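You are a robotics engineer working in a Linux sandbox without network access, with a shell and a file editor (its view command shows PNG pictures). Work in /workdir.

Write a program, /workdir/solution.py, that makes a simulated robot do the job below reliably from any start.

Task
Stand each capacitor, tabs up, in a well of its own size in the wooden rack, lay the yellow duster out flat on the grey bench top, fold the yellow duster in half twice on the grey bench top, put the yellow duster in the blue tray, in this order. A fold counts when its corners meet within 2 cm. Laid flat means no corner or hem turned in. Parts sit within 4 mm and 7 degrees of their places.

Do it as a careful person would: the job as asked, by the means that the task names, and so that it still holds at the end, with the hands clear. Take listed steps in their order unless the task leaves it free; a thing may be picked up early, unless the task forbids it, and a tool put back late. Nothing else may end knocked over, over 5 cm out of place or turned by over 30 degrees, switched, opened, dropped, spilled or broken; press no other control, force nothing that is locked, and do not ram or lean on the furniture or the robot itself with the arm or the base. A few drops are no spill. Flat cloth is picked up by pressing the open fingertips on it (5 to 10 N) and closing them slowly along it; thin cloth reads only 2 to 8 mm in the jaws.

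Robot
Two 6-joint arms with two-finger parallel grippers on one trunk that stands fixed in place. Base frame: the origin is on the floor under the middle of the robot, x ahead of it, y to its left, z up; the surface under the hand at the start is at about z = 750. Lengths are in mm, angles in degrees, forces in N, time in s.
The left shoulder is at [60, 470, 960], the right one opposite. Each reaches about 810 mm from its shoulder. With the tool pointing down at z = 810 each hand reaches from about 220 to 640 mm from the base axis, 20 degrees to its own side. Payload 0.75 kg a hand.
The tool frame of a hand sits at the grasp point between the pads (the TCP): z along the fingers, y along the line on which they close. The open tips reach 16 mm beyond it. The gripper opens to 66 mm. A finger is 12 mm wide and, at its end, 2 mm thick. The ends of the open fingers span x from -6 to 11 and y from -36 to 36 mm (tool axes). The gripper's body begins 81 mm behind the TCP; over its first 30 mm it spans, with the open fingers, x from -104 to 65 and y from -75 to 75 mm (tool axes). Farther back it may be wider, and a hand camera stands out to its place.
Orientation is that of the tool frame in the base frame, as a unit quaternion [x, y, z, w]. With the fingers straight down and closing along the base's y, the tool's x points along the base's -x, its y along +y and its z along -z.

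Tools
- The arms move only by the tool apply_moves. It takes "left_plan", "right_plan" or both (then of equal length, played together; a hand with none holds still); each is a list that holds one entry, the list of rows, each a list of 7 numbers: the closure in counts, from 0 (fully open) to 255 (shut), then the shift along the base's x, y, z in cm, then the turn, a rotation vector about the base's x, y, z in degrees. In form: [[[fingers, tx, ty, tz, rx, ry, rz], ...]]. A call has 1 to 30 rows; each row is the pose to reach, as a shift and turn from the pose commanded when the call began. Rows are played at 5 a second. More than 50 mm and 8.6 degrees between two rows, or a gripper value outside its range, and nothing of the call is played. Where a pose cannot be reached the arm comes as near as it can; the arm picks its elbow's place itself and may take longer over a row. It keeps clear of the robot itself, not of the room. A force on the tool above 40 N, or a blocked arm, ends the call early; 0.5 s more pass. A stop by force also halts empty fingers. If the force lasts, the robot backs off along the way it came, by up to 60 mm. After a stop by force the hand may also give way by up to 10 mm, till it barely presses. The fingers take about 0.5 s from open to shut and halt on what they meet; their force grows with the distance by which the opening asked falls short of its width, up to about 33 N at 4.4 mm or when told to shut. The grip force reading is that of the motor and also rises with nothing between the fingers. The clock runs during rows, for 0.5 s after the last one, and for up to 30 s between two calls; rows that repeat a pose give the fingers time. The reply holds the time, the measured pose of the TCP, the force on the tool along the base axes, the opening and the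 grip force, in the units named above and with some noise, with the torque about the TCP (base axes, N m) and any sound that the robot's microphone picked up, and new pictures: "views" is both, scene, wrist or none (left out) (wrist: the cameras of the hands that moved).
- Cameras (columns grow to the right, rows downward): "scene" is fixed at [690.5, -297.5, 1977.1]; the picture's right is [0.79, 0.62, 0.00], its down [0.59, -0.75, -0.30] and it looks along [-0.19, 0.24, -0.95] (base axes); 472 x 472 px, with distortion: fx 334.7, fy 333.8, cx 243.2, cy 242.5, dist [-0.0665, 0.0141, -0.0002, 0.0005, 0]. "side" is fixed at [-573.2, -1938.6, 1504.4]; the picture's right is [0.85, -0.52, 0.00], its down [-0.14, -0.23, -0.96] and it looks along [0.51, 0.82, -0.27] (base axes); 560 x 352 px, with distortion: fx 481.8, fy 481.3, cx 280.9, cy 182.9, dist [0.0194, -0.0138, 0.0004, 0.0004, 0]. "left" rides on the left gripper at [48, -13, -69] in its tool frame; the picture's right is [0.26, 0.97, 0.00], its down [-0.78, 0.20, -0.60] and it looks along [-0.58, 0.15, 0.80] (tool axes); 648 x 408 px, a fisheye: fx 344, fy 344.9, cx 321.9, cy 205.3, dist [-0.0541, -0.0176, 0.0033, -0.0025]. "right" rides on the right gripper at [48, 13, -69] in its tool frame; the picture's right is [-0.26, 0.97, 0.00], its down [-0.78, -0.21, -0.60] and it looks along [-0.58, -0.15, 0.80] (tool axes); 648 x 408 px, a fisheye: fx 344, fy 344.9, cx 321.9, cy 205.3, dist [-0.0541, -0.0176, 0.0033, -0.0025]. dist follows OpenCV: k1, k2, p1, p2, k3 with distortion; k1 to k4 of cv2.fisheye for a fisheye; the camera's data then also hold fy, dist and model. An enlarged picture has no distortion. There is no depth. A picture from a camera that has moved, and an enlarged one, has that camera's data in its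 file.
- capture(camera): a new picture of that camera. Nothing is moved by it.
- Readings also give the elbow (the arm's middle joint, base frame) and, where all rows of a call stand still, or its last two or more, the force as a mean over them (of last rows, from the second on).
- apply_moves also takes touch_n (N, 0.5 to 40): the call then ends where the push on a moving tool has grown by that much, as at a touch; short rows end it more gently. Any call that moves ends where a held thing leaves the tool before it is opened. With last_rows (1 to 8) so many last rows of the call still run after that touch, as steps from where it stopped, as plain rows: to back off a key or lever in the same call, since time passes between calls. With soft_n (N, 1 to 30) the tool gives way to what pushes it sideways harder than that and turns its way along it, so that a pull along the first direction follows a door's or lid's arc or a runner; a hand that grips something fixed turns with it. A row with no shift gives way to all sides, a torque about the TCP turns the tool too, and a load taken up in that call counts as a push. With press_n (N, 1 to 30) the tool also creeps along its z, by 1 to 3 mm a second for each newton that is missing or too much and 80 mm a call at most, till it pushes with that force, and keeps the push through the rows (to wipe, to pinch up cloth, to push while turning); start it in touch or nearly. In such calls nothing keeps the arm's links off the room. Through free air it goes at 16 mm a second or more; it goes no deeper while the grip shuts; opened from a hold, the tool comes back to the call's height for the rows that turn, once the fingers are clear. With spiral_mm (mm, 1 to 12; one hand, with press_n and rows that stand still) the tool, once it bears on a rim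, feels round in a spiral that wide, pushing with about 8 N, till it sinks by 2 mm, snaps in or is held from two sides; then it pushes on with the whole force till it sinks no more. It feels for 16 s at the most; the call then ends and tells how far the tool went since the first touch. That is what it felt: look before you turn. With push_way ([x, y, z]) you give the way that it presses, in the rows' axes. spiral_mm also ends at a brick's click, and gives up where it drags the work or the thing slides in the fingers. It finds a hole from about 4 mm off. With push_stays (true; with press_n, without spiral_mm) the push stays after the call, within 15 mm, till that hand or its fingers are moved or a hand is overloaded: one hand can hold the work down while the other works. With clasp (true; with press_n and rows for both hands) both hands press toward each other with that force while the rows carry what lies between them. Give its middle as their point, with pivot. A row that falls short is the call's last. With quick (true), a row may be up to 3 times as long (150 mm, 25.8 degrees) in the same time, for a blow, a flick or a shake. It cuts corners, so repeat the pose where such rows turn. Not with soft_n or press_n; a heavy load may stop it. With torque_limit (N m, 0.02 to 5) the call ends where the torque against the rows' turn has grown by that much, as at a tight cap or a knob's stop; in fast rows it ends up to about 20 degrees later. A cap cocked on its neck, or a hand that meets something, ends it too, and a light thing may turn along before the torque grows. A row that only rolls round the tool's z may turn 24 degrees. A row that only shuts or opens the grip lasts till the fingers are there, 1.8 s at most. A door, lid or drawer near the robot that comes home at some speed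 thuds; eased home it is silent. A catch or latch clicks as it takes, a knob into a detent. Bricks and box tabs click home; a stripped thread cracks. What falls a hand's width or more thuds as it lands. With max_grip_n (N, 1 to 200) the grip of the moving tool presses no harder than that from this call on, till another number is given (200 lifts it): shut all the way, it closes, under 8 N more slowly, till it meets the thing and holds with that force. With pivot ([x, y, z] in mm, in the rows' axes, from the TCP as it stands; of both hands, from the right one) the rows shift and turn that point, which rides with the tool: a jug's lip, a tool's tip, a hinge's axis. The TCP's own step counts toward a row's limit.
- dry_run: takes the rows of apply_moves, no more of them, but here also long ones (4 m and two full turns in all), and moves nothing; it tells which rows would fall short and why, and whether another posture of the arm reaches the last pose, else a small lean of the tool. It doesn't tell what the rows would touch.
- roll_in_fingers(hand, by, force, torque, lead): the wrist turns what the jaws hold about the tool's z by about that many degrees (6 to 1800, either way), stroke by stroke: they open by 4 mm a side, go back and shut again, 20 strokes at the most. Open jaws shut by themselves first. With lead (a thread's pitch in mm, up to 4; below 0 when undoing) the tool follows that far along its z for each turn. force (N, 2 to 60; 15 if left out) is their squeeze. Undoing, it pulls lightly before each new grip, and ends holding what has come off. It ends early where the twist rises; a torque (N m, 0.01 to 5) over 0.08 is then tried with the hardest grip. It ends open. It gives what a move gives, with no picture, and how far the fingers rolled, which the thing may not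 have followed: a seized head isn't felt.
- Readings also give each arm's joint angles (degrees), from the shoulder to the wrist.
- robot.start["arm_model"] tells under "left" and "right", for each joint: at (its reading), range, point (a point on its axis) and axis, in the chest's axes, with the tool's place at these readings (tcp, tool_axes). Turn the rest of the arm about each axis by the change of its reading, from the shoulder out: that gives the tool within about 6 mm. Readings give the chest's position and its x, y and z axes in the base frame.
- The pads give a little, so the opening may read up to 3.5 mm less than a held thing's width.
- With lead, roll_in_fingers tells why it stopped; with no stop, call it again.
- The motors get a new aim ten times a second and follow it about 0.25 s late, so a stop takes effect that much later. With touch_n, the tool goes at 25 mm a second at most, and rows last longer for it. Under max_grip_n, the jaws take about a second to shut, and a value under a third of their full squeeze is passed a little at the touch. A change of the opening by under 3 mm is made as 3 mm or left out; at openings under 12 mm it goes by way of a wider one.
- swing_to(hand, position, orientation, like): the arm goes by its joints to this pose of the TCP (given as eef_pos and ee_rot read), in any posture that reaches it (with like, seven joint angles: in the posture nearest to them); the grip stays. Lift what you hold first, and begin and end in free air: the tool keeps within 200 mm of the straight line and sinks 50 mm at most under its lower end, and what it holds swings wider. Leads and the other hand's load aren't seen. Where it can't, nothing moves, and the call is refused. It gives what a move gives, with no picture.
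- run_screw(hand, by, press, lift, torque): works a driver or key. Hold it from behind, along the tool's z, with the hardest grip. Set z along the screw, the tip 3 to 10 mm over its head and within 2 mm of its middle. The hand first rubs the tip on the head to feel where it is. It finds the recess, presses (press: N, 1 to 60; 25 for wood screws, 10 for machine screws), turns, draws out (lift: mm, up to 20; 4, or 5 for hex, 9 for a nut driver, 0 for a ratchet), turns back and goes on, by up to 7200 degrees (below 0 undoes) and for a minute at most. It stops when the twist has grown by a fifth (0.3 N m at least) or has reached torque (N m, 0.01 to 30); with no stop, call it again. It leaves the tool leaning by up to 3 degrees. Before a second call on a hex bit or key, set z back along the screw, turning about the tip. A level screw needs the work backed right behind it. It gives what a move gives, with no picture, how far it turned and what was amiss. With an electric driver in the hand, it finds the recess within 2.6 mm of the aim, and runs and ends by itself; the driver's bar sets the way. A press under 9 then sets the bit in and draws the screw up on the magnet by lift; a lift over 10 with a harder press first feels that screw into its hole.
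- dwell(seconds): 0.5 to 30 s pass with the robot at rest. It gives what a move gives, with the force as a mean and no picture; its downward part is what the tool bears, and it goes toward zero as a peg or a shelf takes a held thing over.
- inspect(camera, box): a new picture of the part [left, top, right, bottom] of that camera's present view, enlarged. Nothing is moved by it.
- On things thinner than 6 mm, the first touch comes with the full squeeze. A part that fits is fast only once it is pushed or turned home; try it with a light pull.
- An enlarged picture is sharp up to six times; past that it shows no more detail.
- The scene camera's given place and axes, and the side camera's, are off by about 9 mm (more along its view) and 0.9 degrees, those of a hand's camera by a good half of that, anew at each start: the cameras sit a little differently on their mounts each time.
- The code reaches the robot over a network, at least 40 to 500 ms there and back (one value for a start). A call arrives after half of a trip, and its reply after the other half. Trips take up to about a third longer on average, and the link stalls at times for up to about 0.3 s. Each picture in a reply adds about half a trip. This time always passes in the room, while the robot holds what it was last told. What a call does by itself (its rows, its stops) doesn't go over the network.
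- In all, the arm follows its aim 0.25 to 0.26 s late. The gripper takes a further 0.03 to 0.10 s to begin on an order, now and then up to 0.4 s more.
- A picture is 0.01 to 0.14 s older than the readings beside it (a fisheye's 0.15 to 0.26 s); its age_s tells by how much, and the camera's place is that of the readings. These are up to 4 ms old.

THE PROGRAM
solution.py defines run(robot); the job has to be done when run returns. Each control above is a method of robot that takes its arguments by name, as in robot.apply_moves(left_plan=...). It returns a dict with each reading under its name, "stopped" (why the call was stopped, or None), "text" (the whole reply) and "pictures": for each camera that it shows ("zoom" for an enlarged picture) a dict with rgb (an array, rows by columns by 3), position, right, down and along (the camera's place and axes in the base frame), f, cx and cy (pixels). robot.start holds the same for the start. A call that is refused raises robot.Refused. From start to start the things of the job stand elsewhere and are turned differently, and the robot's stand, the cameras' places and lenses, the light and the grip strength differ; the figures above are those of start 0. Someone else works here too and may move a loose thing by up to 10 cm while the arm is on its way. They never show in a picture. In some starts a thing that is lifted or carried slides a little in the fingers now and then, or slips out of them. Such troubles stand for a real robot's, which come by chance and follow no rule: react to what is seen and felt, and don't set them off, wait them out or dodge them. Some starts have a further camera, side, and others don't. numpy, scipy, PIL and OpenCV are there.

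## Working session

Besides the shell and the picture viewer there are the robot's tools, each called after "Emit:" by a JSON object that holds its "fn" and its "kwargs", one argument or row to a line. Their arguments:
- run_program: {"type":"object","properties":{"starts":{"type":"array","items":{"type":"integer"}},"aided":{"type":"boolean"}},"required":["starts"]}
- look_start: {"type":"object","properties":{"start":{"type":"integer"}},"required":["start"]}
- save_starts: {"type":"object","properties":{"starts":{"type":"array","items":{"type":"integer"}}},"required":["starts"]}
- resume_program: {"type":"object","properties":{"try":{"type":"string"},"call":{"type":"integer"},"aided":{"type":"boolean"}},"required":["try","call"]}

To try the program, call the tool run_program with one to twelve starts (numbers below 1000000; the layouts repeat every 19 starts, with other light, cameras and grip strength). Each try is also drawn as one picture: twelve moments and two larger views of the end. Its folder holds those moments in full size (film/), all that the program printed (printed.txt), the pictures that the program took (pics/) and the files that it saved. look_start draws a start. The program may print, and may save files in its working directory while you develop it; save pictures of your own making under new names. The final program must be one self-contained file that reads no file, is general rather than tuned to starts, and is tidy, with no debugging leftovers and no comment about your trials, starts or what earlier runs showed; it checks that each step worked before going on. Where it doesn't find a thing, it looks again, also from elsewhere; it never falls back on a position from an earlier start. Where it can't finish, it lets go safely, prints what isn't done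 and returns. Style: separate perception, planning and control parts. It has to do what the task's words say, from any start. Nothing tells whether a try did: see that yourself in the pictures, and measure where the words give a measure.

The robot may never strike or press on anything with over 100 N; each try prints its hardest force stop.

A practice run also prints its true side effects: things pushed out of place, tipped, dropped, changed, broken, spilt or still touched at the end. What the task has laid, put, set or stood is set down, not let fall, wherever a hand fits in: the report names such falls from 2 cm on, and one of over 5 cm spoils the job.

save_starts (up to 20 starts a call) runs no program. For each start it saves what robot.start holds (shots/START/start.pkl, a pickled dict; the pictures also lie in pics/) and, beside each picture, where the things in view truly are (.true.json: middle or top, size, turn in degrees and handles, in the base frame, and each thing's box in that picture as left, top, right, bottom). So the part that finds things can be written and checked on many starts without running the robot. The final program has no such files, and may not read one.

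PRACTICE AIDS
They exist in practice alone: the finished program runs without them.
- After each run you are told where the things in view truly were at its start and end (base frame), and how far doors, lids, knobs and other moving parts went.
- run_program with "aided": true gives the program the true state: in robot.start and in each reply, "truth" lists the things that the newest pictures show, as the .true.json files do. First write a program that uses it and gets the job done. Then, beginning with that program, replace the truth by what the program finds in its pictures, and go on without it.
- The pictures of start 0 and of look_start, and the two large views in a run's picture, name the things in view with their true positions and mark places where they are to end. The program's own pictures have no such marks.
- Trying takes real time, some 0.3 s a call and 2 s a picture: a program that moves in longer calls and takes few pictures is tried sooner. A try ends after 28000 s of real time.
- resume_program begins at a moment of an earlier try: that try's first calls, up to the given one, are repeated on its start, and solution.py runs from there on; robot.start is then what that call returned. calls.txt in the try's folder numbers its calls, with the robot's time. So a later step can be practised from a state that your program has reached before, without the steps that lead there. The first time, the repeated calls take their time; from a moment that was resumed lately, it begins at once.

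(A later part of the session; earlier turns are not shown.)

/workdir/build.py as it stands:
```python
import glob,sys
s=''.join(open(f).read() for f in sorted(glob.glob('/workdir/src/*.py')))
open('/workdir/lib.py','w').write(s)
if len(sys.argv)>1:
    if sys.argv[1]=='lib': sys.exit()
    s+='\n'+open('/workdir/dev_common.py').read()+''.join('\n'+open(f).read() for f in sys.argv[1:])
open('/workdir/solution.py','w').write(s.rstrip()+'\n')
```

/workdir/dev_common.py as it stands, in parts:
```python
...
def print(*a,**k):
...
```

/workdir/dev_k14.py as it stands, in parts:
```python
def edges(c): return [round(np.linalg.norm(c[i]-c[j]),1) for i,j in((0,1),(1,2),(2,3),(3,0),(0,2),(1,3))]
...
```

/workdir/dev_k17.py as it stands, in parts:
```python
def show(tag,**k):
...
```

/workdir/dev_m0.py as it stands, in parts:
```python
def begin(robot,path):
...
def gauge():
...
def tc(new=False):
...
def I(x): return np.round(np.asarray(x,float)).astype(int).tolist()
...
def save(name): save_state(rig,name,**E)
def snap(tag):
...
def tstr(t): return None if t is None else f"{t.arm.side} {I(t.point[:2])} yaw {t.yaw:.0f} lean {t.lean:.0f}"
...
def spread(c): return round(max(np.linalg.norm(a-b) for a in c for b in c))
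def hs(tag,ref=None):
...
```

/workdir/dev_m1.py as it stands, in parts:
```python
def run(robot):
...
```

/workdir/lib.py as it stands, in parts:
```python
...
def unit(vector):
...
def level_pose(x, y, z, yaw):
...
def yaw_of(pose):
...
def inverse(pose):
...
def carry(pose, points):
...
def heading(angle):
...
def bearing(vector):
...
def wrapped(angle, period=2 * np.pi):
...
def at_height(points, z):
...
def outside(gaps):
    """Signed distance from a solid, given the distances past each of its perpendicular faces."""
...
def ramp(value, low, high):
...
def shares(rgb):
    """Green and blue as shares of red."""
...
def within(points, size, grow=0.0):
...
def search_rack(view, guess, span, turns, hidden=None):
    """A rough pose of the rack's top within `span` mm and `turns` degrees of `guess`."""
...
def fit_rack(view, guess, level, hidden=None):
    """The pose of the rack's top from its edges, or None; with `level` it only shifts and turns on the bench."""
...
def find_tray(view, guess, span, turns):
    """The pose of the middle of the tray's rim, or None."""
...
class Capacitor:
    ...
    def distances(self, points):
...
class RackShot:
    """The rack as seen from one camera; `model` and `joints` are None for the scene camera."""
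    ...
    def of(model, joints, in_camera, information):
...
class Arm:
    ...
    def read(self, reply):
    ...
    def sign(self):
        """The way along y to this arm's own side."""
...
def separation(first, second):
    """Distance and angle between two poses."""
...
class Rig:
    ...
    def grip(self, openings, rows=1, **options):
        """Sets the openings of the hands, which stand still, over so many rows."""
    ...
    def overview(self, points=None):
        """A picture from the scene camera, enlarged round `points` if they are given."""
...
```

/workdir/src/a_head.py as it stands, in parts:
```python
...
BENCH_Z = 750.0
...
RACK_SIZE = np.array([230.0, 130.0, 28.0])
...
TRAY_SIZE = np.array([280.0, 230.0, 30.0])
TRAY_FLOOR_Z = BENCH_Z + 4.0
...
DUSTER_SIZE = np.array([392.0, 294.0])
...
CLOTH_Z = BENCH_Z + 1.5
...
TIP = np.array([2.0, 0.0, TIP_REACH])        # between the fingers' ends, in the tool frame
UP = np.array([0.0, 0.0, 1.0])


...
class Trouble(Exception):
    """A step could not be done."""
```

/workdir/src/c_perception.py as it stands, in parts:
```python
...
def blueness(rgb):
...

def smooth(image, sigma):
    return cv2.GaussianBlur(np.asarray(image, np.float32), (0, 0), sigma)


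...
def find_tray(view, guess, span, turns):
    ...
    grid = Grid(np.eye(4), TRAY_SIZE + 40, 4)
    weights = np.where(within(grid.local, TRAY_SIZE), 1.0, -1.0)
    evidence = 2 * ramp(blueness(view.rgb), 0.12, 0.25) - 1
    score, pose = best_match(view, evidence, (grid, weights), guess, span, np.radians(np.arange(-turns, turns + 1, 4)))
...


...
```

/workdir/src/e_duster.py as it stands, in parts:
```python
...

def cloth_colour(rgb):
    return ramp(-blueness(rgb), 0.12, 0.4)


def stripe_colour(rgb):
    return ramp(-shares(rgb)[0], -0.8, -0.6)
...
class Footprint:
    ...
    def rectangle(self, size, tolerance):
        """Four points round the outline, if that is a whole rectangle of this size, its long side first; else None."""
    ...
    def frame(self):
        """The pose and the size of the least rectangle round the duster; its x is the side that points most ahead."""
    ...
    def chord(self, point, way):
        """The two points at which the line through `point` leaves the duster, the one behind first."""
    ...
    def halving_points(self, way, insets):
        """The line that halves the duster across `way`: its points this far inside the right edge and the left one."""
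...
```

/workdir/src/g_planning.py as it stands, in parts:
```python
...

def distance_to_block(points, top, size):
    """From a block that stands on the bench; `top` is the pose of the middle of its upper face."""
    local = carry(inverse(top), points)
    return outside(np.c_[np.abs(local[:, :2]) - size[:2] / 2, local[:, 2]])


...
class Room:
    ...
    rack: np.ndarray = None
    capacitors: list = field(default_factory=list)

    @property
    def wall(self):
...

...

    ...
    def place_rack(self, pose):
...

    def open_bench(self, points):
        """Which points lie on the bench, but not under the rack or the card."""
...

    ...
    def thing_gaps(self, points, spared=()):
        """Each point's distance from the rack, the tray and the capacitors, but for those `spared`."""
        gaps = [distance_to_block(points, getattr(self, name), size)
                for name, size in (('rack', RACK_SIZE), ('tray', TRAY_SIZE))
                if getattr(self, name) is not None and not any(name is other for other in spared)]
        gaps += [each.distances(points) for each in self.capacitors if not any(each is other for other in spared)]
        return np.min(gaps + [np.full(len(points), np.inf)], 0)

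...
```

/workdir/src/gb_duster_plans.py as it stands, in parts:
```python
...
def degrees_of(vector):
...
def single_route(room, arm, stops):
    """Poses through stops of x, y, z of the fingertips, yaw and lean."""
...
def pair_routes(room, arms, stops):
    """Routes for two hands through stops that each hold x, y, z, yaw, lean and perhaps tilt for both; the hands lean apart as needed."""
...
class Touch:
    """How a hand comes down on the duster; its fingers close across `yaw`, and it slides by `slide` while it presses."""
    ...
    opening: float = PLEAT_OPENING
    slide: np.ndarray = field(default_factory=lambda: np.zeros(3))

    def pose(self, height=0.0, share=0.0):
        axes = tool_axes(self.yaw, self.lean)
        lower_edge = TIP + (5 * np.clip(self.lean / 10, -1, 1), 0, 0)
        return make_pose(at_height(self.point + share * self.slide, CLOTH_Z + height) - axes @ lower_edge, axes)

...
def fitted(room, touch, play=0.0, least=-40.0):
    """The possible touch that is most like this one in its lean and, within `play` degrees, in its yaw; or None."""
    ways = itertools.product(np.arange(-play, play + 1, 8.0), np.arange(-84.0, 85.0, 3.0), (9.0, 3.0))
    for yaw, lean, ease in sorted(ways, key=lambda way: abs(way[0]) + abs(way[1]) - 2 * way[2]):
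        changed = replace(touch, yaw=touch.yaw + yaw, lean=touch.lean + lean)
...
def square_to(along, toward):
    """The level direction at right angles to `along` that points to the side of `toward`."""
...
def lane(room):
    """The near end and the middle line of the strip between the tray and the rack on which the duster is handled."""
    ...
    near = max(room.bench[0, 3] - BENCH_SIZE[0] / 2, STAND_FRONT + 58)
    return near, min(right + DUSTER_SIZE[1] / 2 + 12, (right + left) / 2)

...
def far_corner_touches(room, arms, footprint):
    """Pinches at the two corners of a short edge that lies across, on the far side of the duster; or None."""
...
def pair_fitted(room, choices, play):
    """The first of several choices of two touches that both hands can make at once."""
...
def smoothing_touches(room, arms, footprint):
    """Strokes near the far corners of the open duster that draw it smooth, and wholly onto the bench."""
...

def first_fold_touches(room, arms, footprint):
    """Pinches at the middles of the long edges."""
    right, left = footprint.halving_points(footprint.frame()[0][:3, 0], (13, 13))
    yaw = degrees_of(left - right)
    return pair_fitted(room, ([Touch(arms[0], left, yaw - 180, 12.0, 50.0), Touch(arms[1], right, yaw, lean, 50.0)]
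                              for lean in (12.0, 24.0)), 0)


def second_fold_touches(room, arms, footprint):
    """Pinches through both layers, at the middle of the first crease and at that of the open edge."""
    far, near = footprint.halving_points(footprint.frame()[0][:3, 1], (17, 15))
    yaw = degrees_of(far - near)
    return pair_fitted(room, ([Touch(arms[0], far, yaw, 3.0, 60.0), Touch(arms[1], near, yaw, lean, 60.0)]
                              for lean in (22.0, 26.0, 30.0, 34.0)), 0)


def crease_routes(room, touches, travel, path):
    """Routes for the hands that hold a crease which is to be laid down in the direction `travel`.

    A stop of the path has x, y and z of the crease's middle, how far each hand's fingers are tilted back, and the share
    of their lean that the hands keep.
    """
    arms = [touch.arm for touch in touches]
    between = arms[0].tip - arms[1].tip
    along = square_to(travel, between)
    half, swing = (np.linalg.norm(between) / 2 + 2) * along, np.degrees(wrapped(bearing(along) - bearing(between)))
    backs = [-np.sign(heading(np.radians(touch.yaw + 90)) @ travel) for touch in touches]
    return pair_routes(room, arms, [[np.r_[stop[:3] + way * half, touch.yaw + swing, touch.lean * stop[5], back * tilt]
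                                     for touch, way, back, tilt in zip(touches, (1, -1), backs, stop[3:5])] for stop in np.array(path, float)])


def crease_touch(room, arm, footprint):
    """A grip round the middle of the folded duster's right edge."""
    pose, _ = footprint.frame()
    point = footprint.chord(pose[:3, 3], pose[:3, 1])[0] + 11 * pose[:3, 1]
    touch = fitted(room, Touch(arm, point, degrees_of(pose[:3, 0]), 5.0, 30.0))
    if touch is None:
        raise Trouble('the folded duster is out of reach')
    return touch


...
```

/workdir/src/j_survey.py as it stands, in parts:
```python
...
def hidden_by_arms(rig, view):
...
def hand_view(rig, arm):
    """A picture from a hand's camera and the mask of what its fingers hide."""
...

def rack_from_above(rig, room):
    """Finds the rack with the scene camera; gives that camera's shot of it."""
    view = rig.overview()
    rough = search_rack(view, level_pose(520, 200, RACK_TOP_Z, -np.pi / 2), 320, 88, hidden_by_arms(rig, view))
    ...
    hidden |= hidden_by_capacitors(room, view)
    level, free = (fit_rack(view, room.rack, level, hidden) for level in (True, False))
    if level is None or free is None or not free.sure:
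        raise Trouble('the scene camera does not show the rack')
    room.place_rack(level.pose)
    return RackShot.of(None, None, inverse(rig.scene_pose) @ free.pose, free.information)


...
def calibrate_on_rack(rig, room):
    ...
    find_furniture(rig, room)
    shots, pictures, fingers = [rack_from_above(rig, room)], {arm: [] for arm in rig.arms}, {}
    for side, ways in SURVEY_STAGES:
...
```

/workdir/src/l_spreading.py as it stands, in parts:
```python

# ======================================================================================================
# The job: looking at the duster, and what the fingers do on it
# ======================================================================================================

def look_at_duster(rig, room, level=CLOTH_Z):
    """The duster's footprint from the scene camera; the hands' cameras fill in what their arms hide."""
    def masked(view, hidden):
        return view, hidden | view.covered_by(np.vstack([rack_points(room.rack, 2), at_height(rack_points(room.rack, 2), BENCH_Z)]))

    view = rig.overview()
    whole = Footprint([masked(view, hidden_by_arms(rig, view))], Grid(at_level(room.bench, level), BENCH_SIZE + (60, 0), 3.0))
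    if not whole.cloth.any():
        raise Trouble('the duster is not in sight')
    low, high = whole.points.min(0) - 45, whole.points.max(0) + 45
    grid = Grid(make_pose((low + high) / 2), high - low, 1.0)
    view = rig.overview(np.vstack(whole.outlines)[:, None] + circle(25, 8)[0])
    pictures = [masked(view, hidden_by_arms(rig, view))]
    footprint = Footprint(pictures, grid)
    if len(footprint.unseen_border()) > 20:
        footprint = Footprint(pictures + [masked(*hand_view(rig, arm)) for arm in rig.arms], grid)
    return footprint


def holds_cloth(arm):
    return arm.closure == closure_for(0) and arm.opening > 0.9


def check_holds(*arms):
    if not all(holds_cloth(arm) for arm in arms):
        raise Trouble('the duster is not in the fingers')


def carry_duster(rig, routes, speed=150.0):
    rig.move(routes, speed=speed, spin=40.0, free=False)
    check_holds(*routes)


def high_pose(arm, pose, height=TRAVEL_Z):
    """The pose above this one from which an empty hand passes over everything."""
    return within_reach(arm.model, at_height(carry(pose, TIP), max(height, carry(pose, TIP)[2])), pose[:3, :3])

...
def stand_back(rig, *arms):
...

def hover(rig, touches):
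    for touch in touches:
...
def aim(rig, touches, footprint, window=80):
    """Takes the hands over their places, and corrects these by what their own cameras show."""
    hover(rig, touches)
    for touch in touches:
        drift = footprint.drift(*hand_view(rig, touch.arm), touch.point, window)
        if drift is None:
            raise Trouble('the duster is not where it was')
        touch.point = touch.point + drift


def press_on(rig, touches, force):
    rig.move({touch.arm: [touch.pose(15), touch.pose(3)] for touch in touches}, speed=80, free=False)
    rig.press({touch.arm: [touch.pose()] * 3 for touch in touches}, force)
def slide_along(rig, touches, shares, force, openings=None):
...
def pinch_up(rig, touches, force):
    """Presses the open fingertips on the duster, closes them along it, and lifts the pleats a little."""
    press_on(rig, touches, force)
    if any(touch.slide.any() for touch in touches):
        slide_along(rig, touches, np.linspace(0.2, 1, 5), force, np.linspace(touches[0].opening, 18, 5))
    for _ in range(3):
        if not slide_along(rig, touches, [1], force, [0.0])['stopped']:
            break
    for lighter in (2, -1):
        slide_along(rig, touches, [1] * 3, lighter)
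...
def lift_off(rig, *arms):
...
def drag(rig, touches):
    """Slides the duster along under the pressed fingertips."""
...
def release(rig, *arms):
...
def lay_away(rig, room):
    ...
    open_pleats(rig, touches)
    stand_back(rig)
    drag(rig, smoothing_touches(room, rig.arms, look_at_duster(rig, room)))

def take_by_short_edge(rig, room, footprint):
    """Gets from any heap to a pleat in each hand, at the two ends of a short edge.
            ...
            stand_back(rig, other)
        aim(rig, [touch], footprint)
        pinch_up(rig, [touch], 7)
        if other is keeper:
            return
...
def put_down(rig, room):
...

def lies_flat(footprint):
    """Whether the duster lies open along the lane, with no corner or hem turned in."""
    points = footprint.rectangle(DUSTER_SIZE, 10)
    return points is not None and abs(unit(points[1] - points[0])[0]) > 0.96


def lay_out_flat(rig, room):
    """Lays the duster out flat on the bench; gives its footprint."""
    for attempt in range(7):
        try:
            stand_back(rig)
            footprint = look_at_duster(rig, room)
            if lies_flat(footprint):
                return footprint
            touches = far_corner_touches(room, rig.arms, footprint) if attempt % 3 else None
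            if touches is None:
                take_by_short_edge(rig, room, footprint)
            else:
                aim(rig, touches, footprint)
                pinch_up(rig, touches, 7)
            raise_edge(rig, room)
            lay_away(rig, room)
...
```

```bash
cd /workdir && python3 - <<'EOF'
import re
def sub(path, old, new, count=1):
    s=open(path).read()
    assert s.count(old)>=1, (path, old)
    assert count!=1 or s.count(old)==1, (path, old, s.count(old))
    open(path,'w').write(s.replace(old,new))
g='src/g_planning.py'
sub(g,'''def distance_to_block(points, top, size):
    """From a block that stands on the bench; `top` is the pose of the middle of its upper face."""
    local = carry(inverse(top), points)
    return outside(np.c_[np.abs(local[:, :2]) - size[:2] / 2, local[:, 2]])
''','''def distance_to_block(points, top, size, wall=np.inf):
    """From a block that stands on the bench, or from its walls; `top` is the pose of the middle of its upper face."""
    local = carry(inverse(top), points)
    across = outside(np.abs(local[:, :2]) - size[:2] / 2)
    return outside(np.c_[np.maximum(across, -wall - across), local[:, 2]])
''')
sub(g,'''    capacitors: list = field(default_factory=list)
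''','''    capacitors: list = field(default_factory=list)
    tray_wall: float = np.inf                # the tray counts as solid unless a hand is meant to go into it
''')
sub(g,'''        gaps = [distance_to_block(points, getattr(self, name), size)
                for name, size in (('rack', RACK_SIZE), ('tray', TRAY_SIZE))
                if getattr(self, name) is not None and not any(name is other for other in spared)]
        gaps += [each.distances(points) for each in self.capacitors if not any(each is other for other in spared)]
''','''        gaps = [distance_to_block(points, *block) for block in ((self.rack, RACK_SIZE), (self.tray, TRAY_SIZE, self.tray_wall))
                if block[0] is not None]
        gaps += [each.distances(points) for each in self.capacitors if each not in spared]
''')
sub(g,'''    def open_bench(self, points):''','''    def with_open_tray(self):
        return replace(self, tray_wall=10.0)

    def in_tray(self, points, margin=0.0):
        return within(carry(inverse(self.tray), points), TRAY_SIZE, -margin)

    def open_bench(self, points):''')
p='src/gb_duster_plans.py'
sub(p,'''    slide: np.ndarray = field(default_factory=lambda: np.zeros(3))
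''','''    slide: np.ndarray = field(default_factory=lambda: np.zeros(3))
    level: float = CLOTH_Z
''')
sub(p,'at_height(self.point + share * self.slide, CLOTH_Z + height)','at_height(self.point + share * self.slide, self.level + height)')
sub(p,'''    ways = itertools.product(np.arange(-play, play + 1, 8.0), np.arange(-84.0, 85.0, 3.0), (9.0, 3.0))
''','''    if room.in_tray(touch.point):
        room, touch = room.with_open_tray(), replace(touch, level=CLOTH_Z + TRAY_FLOOR_Z - BENCH_Z)
    ways = itertools.product(np.arange(-play, play + 1, 8.0), np.arange(-84.0, 85.0, 3.0), (9.0, 3.0))
''')
sub(p,'DUSTER_SIZE[1] / 2 + 12, (right + left) / 2)','DUSTER_SIZE[1] / 2 + 18, (right + left) / 2)')
s=open(p).read()
s=s[:s.index('def first_fold_touches')]+'''def first_fold_touches(room, arms, footprint):
    """Pinches at the middles of the long edges."""
    right, left = footprint.halving_points(footprint.frame()[0][:3, 0], (13, 13))
    yaw = degrees_of(left - right)
    return pair_fitted(room, ([Touch(arms[0], left, yaw - 180, 12.0, 47.0), Touch(arms[1], right, yaw, lean, 47.0)]
                              for lean in (12.0, 24.0)), 0)


def second_fold_touches(room, arms, footprint):
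    """Pinches through both layers, at the middle of the first crease and at that of the open edge."""
    far, near = footprint.halving_points(footprint.frame()[0][:3, 1], (17, 7.5))
    yaw = degrees_of(far - near)
    return pair_fitted(room, ([Touch(arms[0], far, yaw, 3.0, 60.0), Touch(arms[1], near, yaw, lean, 48.0)]
                              for lean in (22.0, 26.0, 30.0, 34.0)), 0)


def crease_routes(room, touches, travel, path, slack=0.0):
    """Routes for the hands that hold a crease which is to be laid down in the direction `travel`.

    A stop of the path has x, y and z of the crease's middle, how far each hand's fingers are tilted back, and the share
    of their lean that the hands keep.
    """
    between = carry(touches[0].pose(), TIP) - carry(touches[1].pose(), TIP)
    along = square_to(travel, between)
    half, swing = (np.linalg.norm(between) - slack) / 2 * along, np.degrees(wrapped(bearing(along) - bearing(between)))
    backs = [-np.sign(heading(np.radians(touch.yaw + 90)) @ travel) for touch in touches]
    stops = [[np.r_[stop[:3] + way * half, touch.yaw + swing, touch.lean * stop[5], back * tilt]
              for touch, way, back, tilt in zip(touches, (1, -1), backs, stop[3:5])] for stop in np.array(path, float)]
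    return pair_routes(room, [touch.arm for touch in touches], stops)


FIRST_HANG_X = 248.0
# Ahead of the place where the halves hang: x, z, and the tilt of the fingers. The hems touch down at a low angle.
FIRST_LAY = ((0, 951, 35), (22, 940, 58), (50, 921, 58), (80, 894, 58), (175, 800, 35), (207, 770, 22), (215, 765, 20))
# To the left of the lane's middle: y, z, the tilts of both hands, and the share of their lean.
SECOND_LAY = ((120, 910, 0, 30, 1), (120, 907, 5, 42, 0.45), (120, 905, 10, 55, 0), (105, 875, 10, 58, 0), (65, 840, 5, 58, 0),
              (12, 800, 0, 55, 0), (-22, 774, 0, 50, 0), (-30, 768, 0, 48, 0))


def first_fold_routes(room, touches):
    """The routes that lift the duster till its halves hang together, and those that lay them down away from the robot."""
    x, y = (touches[0].point[0] + touches[1].point[0]) / 2, lane(room)[1]
    rise = ((x, 790, 0), (x - 10, 860, 0), (x - 60, 950, 0), (FIRST_HANG_X, FIRST_LAY[0][1], 0))
    lay = np.array(FIRST_LAY) + (FIRST_HANG_X, 0, 0)
    return [crease_routes(room, touches, AHEAD, [(x, y, z, tilt, tilt, 1) for x, z, tilt in path]) for path in (rise, lay)]


def second_fold_routes(room, touches):
    """The same for the halved duster, which is laid down toward the tray."""
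    x, y, _ = (touches[0].point + touches[1].point) / 2
    lay = [(x, lane(room)[1] + aside, *rest) for aside, *rest in SECOND_LAY]
    rise = [(x, y, 790, 0, 0, 1), (x, y + 5, 830, 0, 5, 1), (x, y + 30, 915, 0, 15, 1), *lay[:3]]
    return [crease_routes(room, touches, RIGHTWARD, path, slack=3.0) for path in (rise, lay[2:])]


def crease_touches(room, arms, footprint):
    """The right hand's grip round the middle of the folded duster's right edge."""
    pose, _ = footprint.frame()
    point = footprint.chord(pose[:3, 3], pose[:3, 1])[0] + 11 * pose[:3, 1]
    touch = fitted(room, Touch(arms[1], point, degrees_of(pose[:3, 0]), 5.0, 30.0))
    if touch is None:
        raise Trouble('the folded duster is out of reach')
    return [touch]


def tray_route(room, touch):
    """The way on which the folded duster is drawn by its right edge over the tray's rim, and let down inside."""
    turned = wrapped(yaw_of(room.tray), np.pi / 2)
    half = np.abs(carry(level_pose(0, 0, 0, yaw_of(room.tray) - turned), TRAY_SIZE / 2))[1]
    tray = level_pose(*room.tray[:2, 3], 0.0, turned)
    way = np.array([(-10, half + 25, 815), (0, half - 25, 815), (0, 30, 790), (0, -75, 768)])
    way = way[min(3, np.sum(way[:, 1] > carry(inverse(tray), touch.point)[1] - 20)):]
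    start = np.r_[at_height(touch.point, touch.level + 37) + (10, -20, 0), touch.yaw, 5]
    return single_route(room.with_open_tray(), touch.arm, [start] + [np.r_[carry(tray, stop), np.degrees(turned), 5] for stop in way])
'''
open(p,'w').write(s)
sub('src/a_head.py','UP = np.array([0.0, 0.0, 1.0])\n','AHEAD, RIGHTWARD, UP = np.diag([1.0, -1.0, 1.0])\n')
l='src/l_spreading.py'
sub(l,'''    """Takes the hands over their places, and corrects these by what their own cameras show."""
    hover(rig, touches)
    for touch in touches:
        drift = footprint.drift(*hand_view(rig, touch.arm), touch.point, window)
        if drift is None:
            raise Trouble('the duster is not where it was')
        touch.point = touch.point + drift
''','''    """Takes the hands over their places, and corrects these by their own cameras; tells if the duster is still there."""
    hover(rig, touches)
    for touch in touches:
        drift = footprint.drift(*hand_view(rig, touch.arm), touch.point, window)
        if drift is None:
            return False
        touch.point = touch.point + drift
    return True
''')
sub(l,'[touch.pose(15), touch.pose(3)]','[touch.pose(15), touch.pose(4)]')
sub(l,'''    """Presses the open fingertips on the duster, closes them along it, and lifts the pleats a little."""
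    press_on(rig, touches, force)
    if any(touch.slide.any() for touch in touches):
        slide_along(rig, touches, np.linspace(0.2, 1, 5), force, np.linspace(touches[0].opening, 18, 5))
    for _ in range(3):
        if not slide_along(rig, touches, [1], force, [0.0])['stopped']:
            break
''','''    """Presses the open fingertips on the duster, closes them slowly along it, and lifts the pleats a little."""
    press_on(rig, touches, force)
    rows = np.outer(np.linspace(1, 0, 9)[1:], [touch.opening for touch in touches])
    for _ in range(4):                       # a call ends early when the cloth gives way between the fingers
        rows = rows[min(len(rows) - 1, np.sum(rows.max(1) > max(touch.arm.opening for touch in touches) - 2)):]
        if not slide_along(rig, touches, ramp(-rows[:, 0], -touches[0].opening, -18), force, rows)['stopped']:
            break
''')
sub(l,'''        aim(rig, [touch], footprint)
        pinch_up(rig, [touch], 7)
''','''        if not aim(rig, [touch], footprint):
            raise Trouble('the duster is not where it was')
        pinch_up(rig, [touch], 7)
''')
sub(l,'''    """Lays the duster out flat on the bench; gives its footprint."""
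    for attempt in range(7):
        try:
            stand_back(rig)
            footprint = look_at_duster(rig, room)
            if lies_flat(footprint):
                return footprint
            touches = far_corner_touches(room, rig.arms, footprint) if attempt % 3 else None
            if touches is None:
                take_by_short_edge(rig, room, footprint)
            else:
                aim(rig, touches, footprint)
                pinch_up(rig, touches, 7)
''','''    for attempt in range(8):
        try:
            footprint = look_afresh(rig, room)
            if lies_flat(footprint):
                return
            touches = far_corner_touches(room, rig.arms, footprint) if attempt % 3 else None
            if touches is None:
                take_by_short_edge(rig, room, footprint)
            elif aim(rig, touches, footprint):
                pinch_up(rig, touches, 7)
            else:
                continue
''')
sub(l,'''def lies_flat(footprint):
    """Whether the duster lies open along the lane, with no corner or hem turned in."""
    points = footprint.rectangle(DUSTER_SIZE, 10)
    return points is not None and abs(unit(points[1] - points[0])[0]) > 0.96


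''','')
sub(l,'''    stand_back(rig)
    drag(rig, smoothing_touches(room, rig.arms, look_at_duster(rig, room)))''','''    drag(rig, smoothing_touches(room, rig.arms, look_afresh(rig, room)))''')
sub(l,'''def hover(rig, touches):''','''def look_afresh(rig, room, level=CLOTH_Z):
    """Takes the hands out of the way, follows the tray and the rack if these have been moved, and finds the duster."""
    stand_back(rig)
    view = rig.overview()
    follow_furniture(rig, room, view)
    return look_at_duster(rig, room, level, view)


def hover(rig, touches):''')
sub(l,'def look_at_duster(rig, room, level=CLOTH_Z):','def look_at_duster(rig, room, level=CLOTH_Z, view=None):')
sub(l,'''    view = rig.overview()
    whole =''','''    view = view or rig.overview()
    whole =''')
open('src/e_duster.py','a').write('''

def lies_flat(footprint):
    """Whether the duster lies open with its length ahead, and with no corner or hem turned in."""
    points = footprint.rectangle(DUSTER_SIZE, 10)
    return points is not None and abs(unit(points[1] - points[0])[0]) > 0.96


def has_size(footprint, least, most):
    size = footprint.frame()[1]
    return bool(np.all((size > least) & (size < most))) and footprint.area > 0.8 * np.prod(least)


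def lies_halved(footprint):
    """A layer that lies askew makes the outline larger, and a hem that is turned in makes it smaller."""
    return has_size(footprint, DUSTER_SIZE / (2, 1) - 7, DUSTER_SIZE / (2, 1) + (18, 12))


def lies_quartered(footprint, play=0.0):
    return has_size(footprint, DUSTER_SIZE / 2 - 12 - play, DUSTER_SIZE / 2 + (22, 16) + play)
''')
open('src/m_folding.py','w').write('''

# ======================================================================================================
# The job: folding the duster, and putting it away
# ======================================================================================================

TWO_LAYERS = 2.9                             # the least opening of fingers that hold a pleat of two layers
FOLDED_Z = CLOTH_Z + 7.0


def aim_as_planned(rig, room, plan, lies_right, level=CLOTH_Z):
    """Sees that the duster lies right and takes the hands over their places, anew if it is moved meanwhile."""
    for _ in range(4):
        footprint = look_afresh(rig, room, level)
        if not lies_right(footprint):
            raise Trouble('its outline is not as it should be')
        touches = plan(room, rig.arms, footprint)
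        if aim(rig, touches, footprint):
            return touches
    raise Trouble('the hands do not see the duster where it should be')


def fold_away(rig, room):
    """Lifts the duster by the middles of its long edges, and lays the halves down together, away from the robot."""
    touches = aim_as_planned(rig, room, first_fold_touches, lies_flat)
    rise, lay = first_fold_routes(room, touches)
    pinch_up(rig, touches, 9)
    carry_duster(rig, rise, 110)
    carry_duster(rig, lay, 110)
    release(rig, *rig.arms)


def fold_rightward(rig, room):
    """Lifts the halved duster by the middles of its crease and its open edge, and lays it down toward the tray."""
    touches = aim_as_planned(rig, room, second_fold_touches, lies_halved)
    rise, lay = second_fold_routes(room, touches)
    pinch_up(rig, touches, (11, 9))
    if rig.right.opening < TWO_LAYERS:
        raise Trouble('the fingers have missed the lower layer')
    carry_duster(rig, rise, 110)
    carry_duster(rig, lay, 100)
    release(rig, *rig.arms)


def draw_into_tray(rig, room):
    """Draws the folded duster into the tray; if it slips from the fingers on the way, it is gripped again."""
    arm = rig.right
    for play in (0.0, 15.0, 15.0):
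        touches = aim_as_planned(rig, room, crease_touches, lambda footprint: lies_quartered(footprint, play), FOLDED_Z)
        route = tray_route(room, touches[0])
        try:
            pinch_up(rig, touches, 9)
            carry_duster(rig, {arm: route}, 110)
        except Trouble as trouble:
            if holds_cloth(arm):
                raise
            print(f'Gripping the folded duster again: {trouble}.')
        rig.grip({arm: 20.0})
        lift_off(rig, arm)
        footprint = look_afresh(rig, room, FOLDED_Z + TRAY_FLOOR_Z - BENCH_Z)
        if room.in_tray(footprint.points, margin=4).all() and lies_quartered(footprint, 10):
            return
    raise Trouble('it does not come to lie in the tray')


def fold_and_stow(rig, room):
    """Lays the duster out, folds it twice and puts it in the tray; if it comes out wrong, all that is done anew."""
    for _ in range(6):
        lay_out_flat(rig, room)
        try:
            fold_away(rig, room)
            fold_rightward(rig, room)
            return draw_into_tray(rig, room)
        except Trouble as trouble:
            print(f'Laying the duster out anew: {trouble}.')
            put_down(rig, room)
    raise Trouble('the duster does not fold neatly')
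''')
j='src/j_survey.py'
sub(j,'''def rack_from_above(rig, room):
    """Finds the rack with the scene camera; gives that camera's shot of it."""
''','''def rack_from_above(rig, room):
    """Finds the rack with the scene camera; gives the picture and its mask."""
''')
sub(j,'''    level, free = (fit_rack(view, room.rack, level, hidden) for level in (True, False))
    if level is None or free is None or not free.sure:
        raise Trouble('the scene camera does not show the rack')
    room.place_rack(level.pose)
    return RackShot.of(None, None, inverse(rig.scene_pose) @ free.pose, free.information)
''','''    sighting = fit_rack(view, room.rack, level=True, hidden=hidden)
    if sighting is not None and sighting.sure:
        room.place_rack(sighting.pose)
    return view, hidden


def scene_shot(rig, room):
    view, hidden = rack_from_above(rig, room)
    sighting = fit_rack(view, room.rack, level=False, hidden=hidden)
    if sighting is None or not sighting.sure:
        raise Trouble('the scene camera does not show the rack')
    return RackShot.of(None, None, inverse(rig.scene_pose) @ sighting.pose, sighting.information)


def follow_furniture(rig, room, view):
    """Finds the tray and the rack anew if this picture of the scene camera shows them elsewhere."""
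    tray = find_tray(view, room.tray, 120, 32)
    if tray is not None and separation(tray, room.tray)[0] > 6:
        room.tray = tray
    hidden = hidden_by_arms(rig, view) | (cloth_colour(view.rgb) * ramp(-shares(view.rgb)[1], -0.42, -0.36) > 0.5)
    if separation(search_rack(view, room.rack, 120, 32, hidden), room.rack)[0] > 12:
        rack_from_above(rig, room)
''')
sub(j,'shots, pictures, fingers = [rack_from_above(rig, room)]','shots, pictures, fingers = [scene_shot(rig, room)]')
EOF
cat dev_m0.py dev_m1.py; cat dev_common.py | head -80; grep -n "spared\|'tray'\|'rack'" src/*.py | grep -v "^src/g_planning.py.*def " | head -20
```

```text
def begin(robot,path):
    global SPY,rig,room,L,R,E
    rig,E=load_state(robot,'/workdir/runs/'+path+'.pkl'); SPY=rig.robot; room=E['room']; L,R=rig.arms
    for a in rig.arms: a.guessed=getattr(a,'guessed',False)
    return rig
def gauge():
    if 'T' not in E:
        rig.overview(); rk=SPY.truth['wooden capacitor rack']; tr=SPY.truth['blue tray']
        a=np.array(rk['centre'][:2])-tr['centre'][:2]; b=room.rack[:2,3]-room.tray[:2,3]
        dy=bearing(b)-bearing(a); E['T']=level_pose(*room.rack[:2,3],0,dy)@inverse(level_pose(*rk['centre'][:2],0,0)); print('gauge',pose_change(E['T']))
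    return E['T']
def tc(new=False):
    if new: SPY.capture(camera='scene')
    return carry(E['T'],np.array(SPY.truth['yellow duster']['own_corners']))
def I(x): return np.round(np.asarray(x,float)).astype(int).tolist()
def hands(): return f"L{I(L.tip)} {L.opening} R{I(R.tip)} {R.opening}"
def save(name): save_state(rig,name,**E)
def snap(tag):
    near,mid=lane(room); rig.overview(at_height(np.array([near+190,mid])+circle(290,8)[0][:,:2],750.)); print('   *',tag,'call',SPY.before+len(SPY.log),I(tc()),hands())
def tstr(t): return None if t is None else f"{t.arm.side} {I(t.point[:2])} yaw {t.yaw:.0f} lean {t.lean:.0f}"
FMT.update(look_at_duster=lambda r,a:f"area {r.area/1e3:.1f} frame {I(r.frame()[1])} "+' '.join(f"{I(c.point[:2])}/{c.likeness:.2f}/{c.blunt:.0f}" for c in r.corners())+f" truth {I(tc())}",
  first_touch=lambda r,a:tstr(r),apex_touch=lambda r,a:tstr(r),far_corner_touches=lambda r,a:r and [tstr(t) for t in r],
  find_lowest_corner=lambda r,a:f"{I(r)} truth {I(tc()[tc()[:,2].argmin()])}",
  first_fold_touches=lambda r,a:[tstr(t) for t in r],second_fold_touches=lambda r,a:[tstr(t) for t in r],crease_touch=lambda r,a:tstr(r),lies_flat=lambda r,a:r,
  aim=lambda r,a:[tstr(t) for t in a[1]])
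for n in 'pinch_up hang_up take_lowest_corner hold_level raise_edge lay_away put_down open_pleats drag'.split(): FMT[n]=lambda r,a:hands()
_drift=Footprint.drift
def drift(s,*a):
    k=cv2.minMaxLoc; got=[]
    def m(c): got.append(k(c)[0]); return k(c)
    cv2.minMaxLoc=m
    try: r=_drift(s,*a)
    finally: cv2.minMaxLoc=k
    print('    drift',r,'cost %.3f'%got[0]); return r
Footprint.drift=drift
trace(*[n for n in FMT if n in globals()])

def spread(c): return round(max(np.linalg.norm(a-b) for a in c for b in c))
def hs(tag,ref=None):
    c=tc(True); t=np.zeros(3) if ref is None else ref.tip; d=c-t
    print('   #',tag,'x',I(d[:,0]),'y',I(d[:,1]),'z',I(d[:,2]),'spread',spread(c),L.opening,R.opening,'top',SPY.truth['yellow duster'].get('top',''))
_slide=slide_along
def slide_along(rig,touches,shares,force,openings=None):
    r=_slide(rig,touches,shares,force,openings); print('      slide F',force,[(t.arm.opening,t.arm.tip.round(1).tolist()) for t in touches],r['stopped'] or ''); return r
def run(robot):
    begin(robot,'012_start13/racked'); gauge()
    stand_back(rig)
    fp=look_at_duster(rig,room)
    for n in ('hold_level','raise_edge','lay_from_diagonal'):
        def mk(f,n):
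            def g(*a):
                r=f(*a); snap(n); SPY.inspect(camera='side',box=[150,60,430,340]); return r
            return g
        globals()[n]=mk(globals()[n],n)
    spread_out(rig,room,fp)
    stand_back(rig); fp=look_at_duster(rig,room); print(fp.rectangle(DUSTER_SIZE,10)); save('flat')
import pickle, time, os
np.set_printoptions(precision=2,suppress=True,linewidth=200,sign=' ')
class Spy:
    """Wraps the robot: keeps the newest truth and a log of calls."""
    def __init__(s,robot): s.r=robot; s.start=robot.start; s.Refused=robot.Refused; s.truth={}; s.before=0; s.log=[]; s.last=robot.start; s.t=0; s.note(robot.start)
    def note(s,r):
        for t in r.get('truth') or []:
            if 'capacitor' in t['name'] and 'rack' not in t['name']: continue
            s.truth[t['name']]=t
        if r.get('truth'): s.all=r['truth']
        s.t=r.get('t',s.t)
    def __getattr__(s,name):
        f=getattr(s.r,name)
        def g(**kw):
            t=time.time(); r=f(**kw); s.note(r); s.last=r
            s.log.append((name,{k:v for k,v in kw.items()},{k:v for k,v in r.items() if k not in('pictures',)},time.time()-t))
            return r
        return g
def save_state(rig,name,**extra):
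    r=rig.robot; rig.robot=None
    pickle.dump((rig.__dict__,extra),open(name,'wb')) ; rig.robot=r
def P(p,yaw=0,lean=0,roll=0): return make_pose(p,tool_axes(yaw,lean,roll))
def save_view(v,name): cv2.imwrite(name,np.clip(v.rgb,0,255).astype(np.uint8)[...,::-1])
class _U(pickle.Unpickler):
    def find_class(s,m,n): return globals()[n] if n in globals() and not m.startswith(('numpy','builtins','copyreg','scipy')) else super().find_class(m,n)
class _P(pickle.Pickler):
    def reducer_override(s,o):
        if isinstance(o,type) and globals().get(o.__name__) is o and o.__module__==__name__: return (eval,('__import__("builtins").KLASS["%s"]'%o.__name__,))
        return NotImplemented
import builtins; builtins.KLASS=globals()
def dump(o,name): _P(open(name,'wb')).dump(o)
def load(name): return pickle.load(open(name,'rb'))
def save_state(rig,name,**extra):
    spy=rig.robot; d=dict(rig.__dict__); d.pop('robot')
    n=getattr(spy,'before',0)+len(spy.log); dump((d,extra,n),name+'.pkl'); print('STATE',name,'call',n,'t',spy.t,'real',round(sum(l[3] for l in spy.log)))
def load_state(robot,name):
    d,extra,n=load(name); rig=Rig.__new__(Rig); rig.__dict__.update(d)
    if robot is not None: rig.robot=Spy(robot); rig.robot.before=n
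    return rig,extra
_LOG=[None]
def print(*a,**k):
    if __name__ in('__main__','off') and not os.path.exists('solution.py') or os.getcwd()=='/workdir': return builtins.print(*a,**k)
    if _LOG[0] is None: _LOG[0]=open('log.txt','w')
    builtins.print(*a,**k,file=_LOG[0],flush=True)
FMT={}
def trace(*names):
    for n in names:
        def mk(f,n):
            def g(*a,**k):
                try: r=f(*a,**k)
                except Trouble as e:
                    print(' ',n,'TROUBLE',e,'call',SPY.before+len(SPY.log),'t',SPY.t); raise
                print(' ',n,'call',SPY.before+len(SPY.log),'t',SPY.t,FMT.get(n,lambda r,a:'')(r,a)); return r
            return g
        globals()[n]=mk(globals()[n],n)
src/g_planning.py:91:        """Each point's distance from the rack, the tray and the capacitors, but for those `spared`."""
src/g_planning.py:94:        gaps += [each.distances(points) for each in self.capacitors if each not in spared]
src/g_planning.py:100:        return min(self.furniture_gaps(points).min() - 8, self.thing_gaps(points, spared).min(),
src/g_planning.py:253:    return min(room.thing_gaps(swept, spared).min(), room.furniture_gaps(swept).min() + 6)
src/g_planning.py:260:        if least_gap(room, first, second, points, spared) > 14:
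```

```bash
cd /workdir && python3 - <<'EOF'
def sub(path, old, new):
    s=open(path).read(); assert s.count(old)==1, (path, old, s.count(old)); open(path,'w').write(s.replace(old,new))
sub('src/j_survey.py','''    hidden = hidden_by_arms(rig, view) | (cloth_colour(view.rgb) * ramp(-shares(view.rgb)[1], -0.42, -0.36) > 0.5)
    if separation(search_rack(view, room.rack, 120, 32, hidden), room.rack)[0] > 12:''','''    if separation(search_rack(view, room.rack, 120, 32, hidden_by_arms(rig, view)), room.rack)[0] > 12:''')
sub('src/c_perception.py','evidence = 2 * ramp(blueness(view.rgb), 0.12, 0.25) - 1','evidence = (2 * ramp(blueness(view.rgb), 0.12, 0.25) - 1) * (1 - cloth_colour(view.rgb))')
sub('src/e_duster.py','''def cloth_colour(rgb):
    return ramp(-blueness(rgb), 0.12, 0.4)


''','')
sub('src/c_perception.py','def smooth(image, sigma):','''def cloth_colour(rgb):
    return ramp(-blueness(rgb), 0.12, 0.4)


def smooth(image, sigma):''')
sub('dev_m0.py',"crease_touch=lambda r,a:tstr(r),lies_flat=lambda r,a:r,\n  aim=lambda r,a:[tstr(t) for t in a[1]])",
 "crease_touches=lambda r,a:tstr(r[0]),lies_flat=lambda r,a:r,lies_halved=lambda r,a:r,lies_quartered=lambda r,a:r,\n  aim=lambda r,a:(r,[tstr(t) for t in a[1]]),follow_furniture=lambda r,a:(I(a[1].tray[:2,3]),I(a[1].rack[:2,3])))")
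sub('dev_m0.py',"truth {I(tc())}\",\n","truth {I(tc())} spread {spread(tc())}\",\n")
s=open('dev_m0.py').read(); s=s[:s.index('_slide=slide_along')]
s+='''
def after(n,fn):
    f=globals()[n]
    def g(*a,**k):
        r=f(*a,**k); fn(n,r,a); return r
    globals()[n]=g
NSAVE=[0]
def keep(n,r,a): NSAVE[0]+=1; save(f'{NSAVE[0]:02d}_{n}')
for n in ('lay_out_flat','fold_away','fold_rightward','take_by_short_edge'): after(n,keep)
'''
open('dev_m0.py','w').write(s)
open('dev_m1.py','w').write('''def run(robot):
    begin(robot,'012_start13/racked'); gauge()
    for n in ('hold_level','raise_edge'): after(n,lambda n,r,a:snap(n))
    try: fold_and_stow(rig,room)
    except Trouble as e: print('GAVE UP',e)
    hs('END')
''')
EOF
cat an41.py; python3 build.py lib
```

```text
# dry run of the cloth plans with a fake robot that follows perfectly
from off import *
import lib
rig,E=load_state(None,'runs/012_start13/racked.pkl'); L,R=rig.arms
rooms=load('rooms.pkl')
class Fake(Rig):
    def know_command(s,a): pass
    def move(s,routes,speed=160,spin=36,free=True):
        arms=list(routes); timed=timed_rows([[a.pose]+list(routes[a]) for a in arms],speed,spin)
        tr=[a.joints_along(p) for a,p in zip(arms,timed)]
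        s.t+=len(timed[0])*.2+.9
        for k in range(len(timed[0])):
            for a,t in zip(arms,tr): a.joints=t[k]
            for a in arms:
                c=s.room.clearance(a.pose,a.opening if a.closure<250 else 5)
                if c<s.worst[0]: s.worst=(round(c),s.tag,a.side,a.tip.round())
                pit=np.degrees(a.joints[4])
                if pit<s.pitch[0]: s.pitch=(round(pit),s.tag,a.side)
            g=hands_gap(L.pose,R.pose)
            if g<s.gap[0]: s.gap=(round(g),s.tag)
            if s.show and k%s.show==0: print('    ',s.tag,*[(a.tip.round(),a.pose[:3,2].round(2)) for a in s.arms],round(g))
    def press(s,routes,f,openings=None):
        for a in routes:
            a.joints=a.joints_along(routes[a])[-1]
            if openings is not None: a.closure=closure_for(openings[-1]); a.opening=max(2,openings[-1])
        s.t+=2; return {'stopped':None}
    def grip(s,o,rows=1):
        for a in o: a.closure=closure_for(o[a]); a.opening=max(2,o[a])
rig.__class__=Fake; rig.show=0
def tag(t): rig.tag=t
def fake_view(rig,a):
    class V: position=(a.pose@a.model.seat)[:3,3]
    return V,None
lib.hand_view=fake_view
def rect(x,y,size,yaw=0):
    fp=Footprint.__new__(Footprint); fp.grid=Grid(make_pose((x,y,751.5)),(480,420),1.0)
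    fp.cloth=within(carry(inverse(level_pose(x,y,0,np.radians(yaw))),fp.grid.points),np.array(size,float)); fp.drift=lambda *a:np.zeros(3); return fp
def start(room):
    rig.room=room; rig.worst=(99,); rig.gap=(999,); rig.pitch=(99,); rig.t=0
    for a in rig.arms: a.joints=a.model.joints_for(resting_pose(a.side)); a.closure=0; a.opening=66
def ts(t): return (t.arm.side[0],t.point[:2].round(),round(t.yaw),round(t.lean))
def dry(room,holder,keep=True,apex='near'):
    start(room); near,mid=lane(room); dx=room.bench[0,3]-600
    tag('first'); t=any_touch(room,[holder],np.array([389+dx,125 if holder is L else 0,751.5]),40.)
    hover(rig,[t]); pinch_up(rig,[t],7); tag('hang'); hang_up(rig,room,holder); tag('low')
    lib.lowest_ray=lambda v,h,n:unit(holder.tip+(-30,40,-450)-v.position)
    take_lowest_corner(rig,holder); tag('diag')
    class FP:
        follows=lambda *a:0; drift=lambda *a:np.zeros(3)
        def corners(s):
            k=holder if apex=='near' else rig.other(holder); p=at_height(k.tip+(195,-k.sign*125,0),751.5); a=unit(at_height(k.tip-p,0))
            return [Corner(p,np.array([a,square_to(a,np.array([0,-k.sign,0.]))]),1,0)]
    lib.look_at_duster=lambda *a:FP()
    t,fp=lay_from_diagonal(rig,room,holder,holder if keep else None)
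    tag('apex'); release(rig,t.arm)
    if not keep: release(rig,rig.other(t.arm)); stand_back(rig,rig.other(t.arm))
    aim(rig,[t],fp); pinch_up(rig,[t],7)
    if keep:
        lib.look_at_duster=lambda *a:rect(near+200,mid,DUSTER_SIZE)
        tag('raise'); raise_edge(rig,room); tag('lay'); lay_away(rig,room); tag('back'); stand_back(rig)
    else: tag('down'); put_down(rig,room)
    return ts(t),rig.worst,rig.gap,rig.pitch,round(rig.t)
def folds(room,yaw=0):
    start(room); near,mid=lane(room); out=[]
    fp=rect(near+208,mid,DUSTER_SIZE,yaw); out+=map(ts,first_fold_touches(room,rig.arms,fp))
    tag('f1'); fold_away(rig,room,fp); stand_back(rig)
    fp=rect(376,mid,(194,294),yaw); out+=map(ts,second_fold_touches(room,rig.arms,fp))
    tag('f2'); fold_rightward(rig,room,fp); stand_back(rig)
    lib.look_at_duster=lambda *a:rect(376,mid+35,(194,140),yaw)
    tag('tray'); draw_into_tray(rig,room); stand_back(rig)
    return out,rig.worst,rig.gap,rig.pitch,round(rig.t)
if __name__=='__main__':
  if 'f' in sys.argv:
    for s in (13,1,5,11,14,15,16):
        try: print(s,*folds(rooms[s]))
        except Trouble as e: print(s,'TROUBLE',rig.tag,e)
  else:
   for s,args in [(s,(L,)) for s in (13,1,11,15)]+[(s,a) for s in (1,11) for a in ((R,),(L,False,'far'),(L,False))]:
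    try: print(s,args[0].side,args[1:],*dry(rooms[s],*args))
    except Trouble as e: print(s,args[0].side,args[1:],'TROUBLE',rig.tag,e)
```

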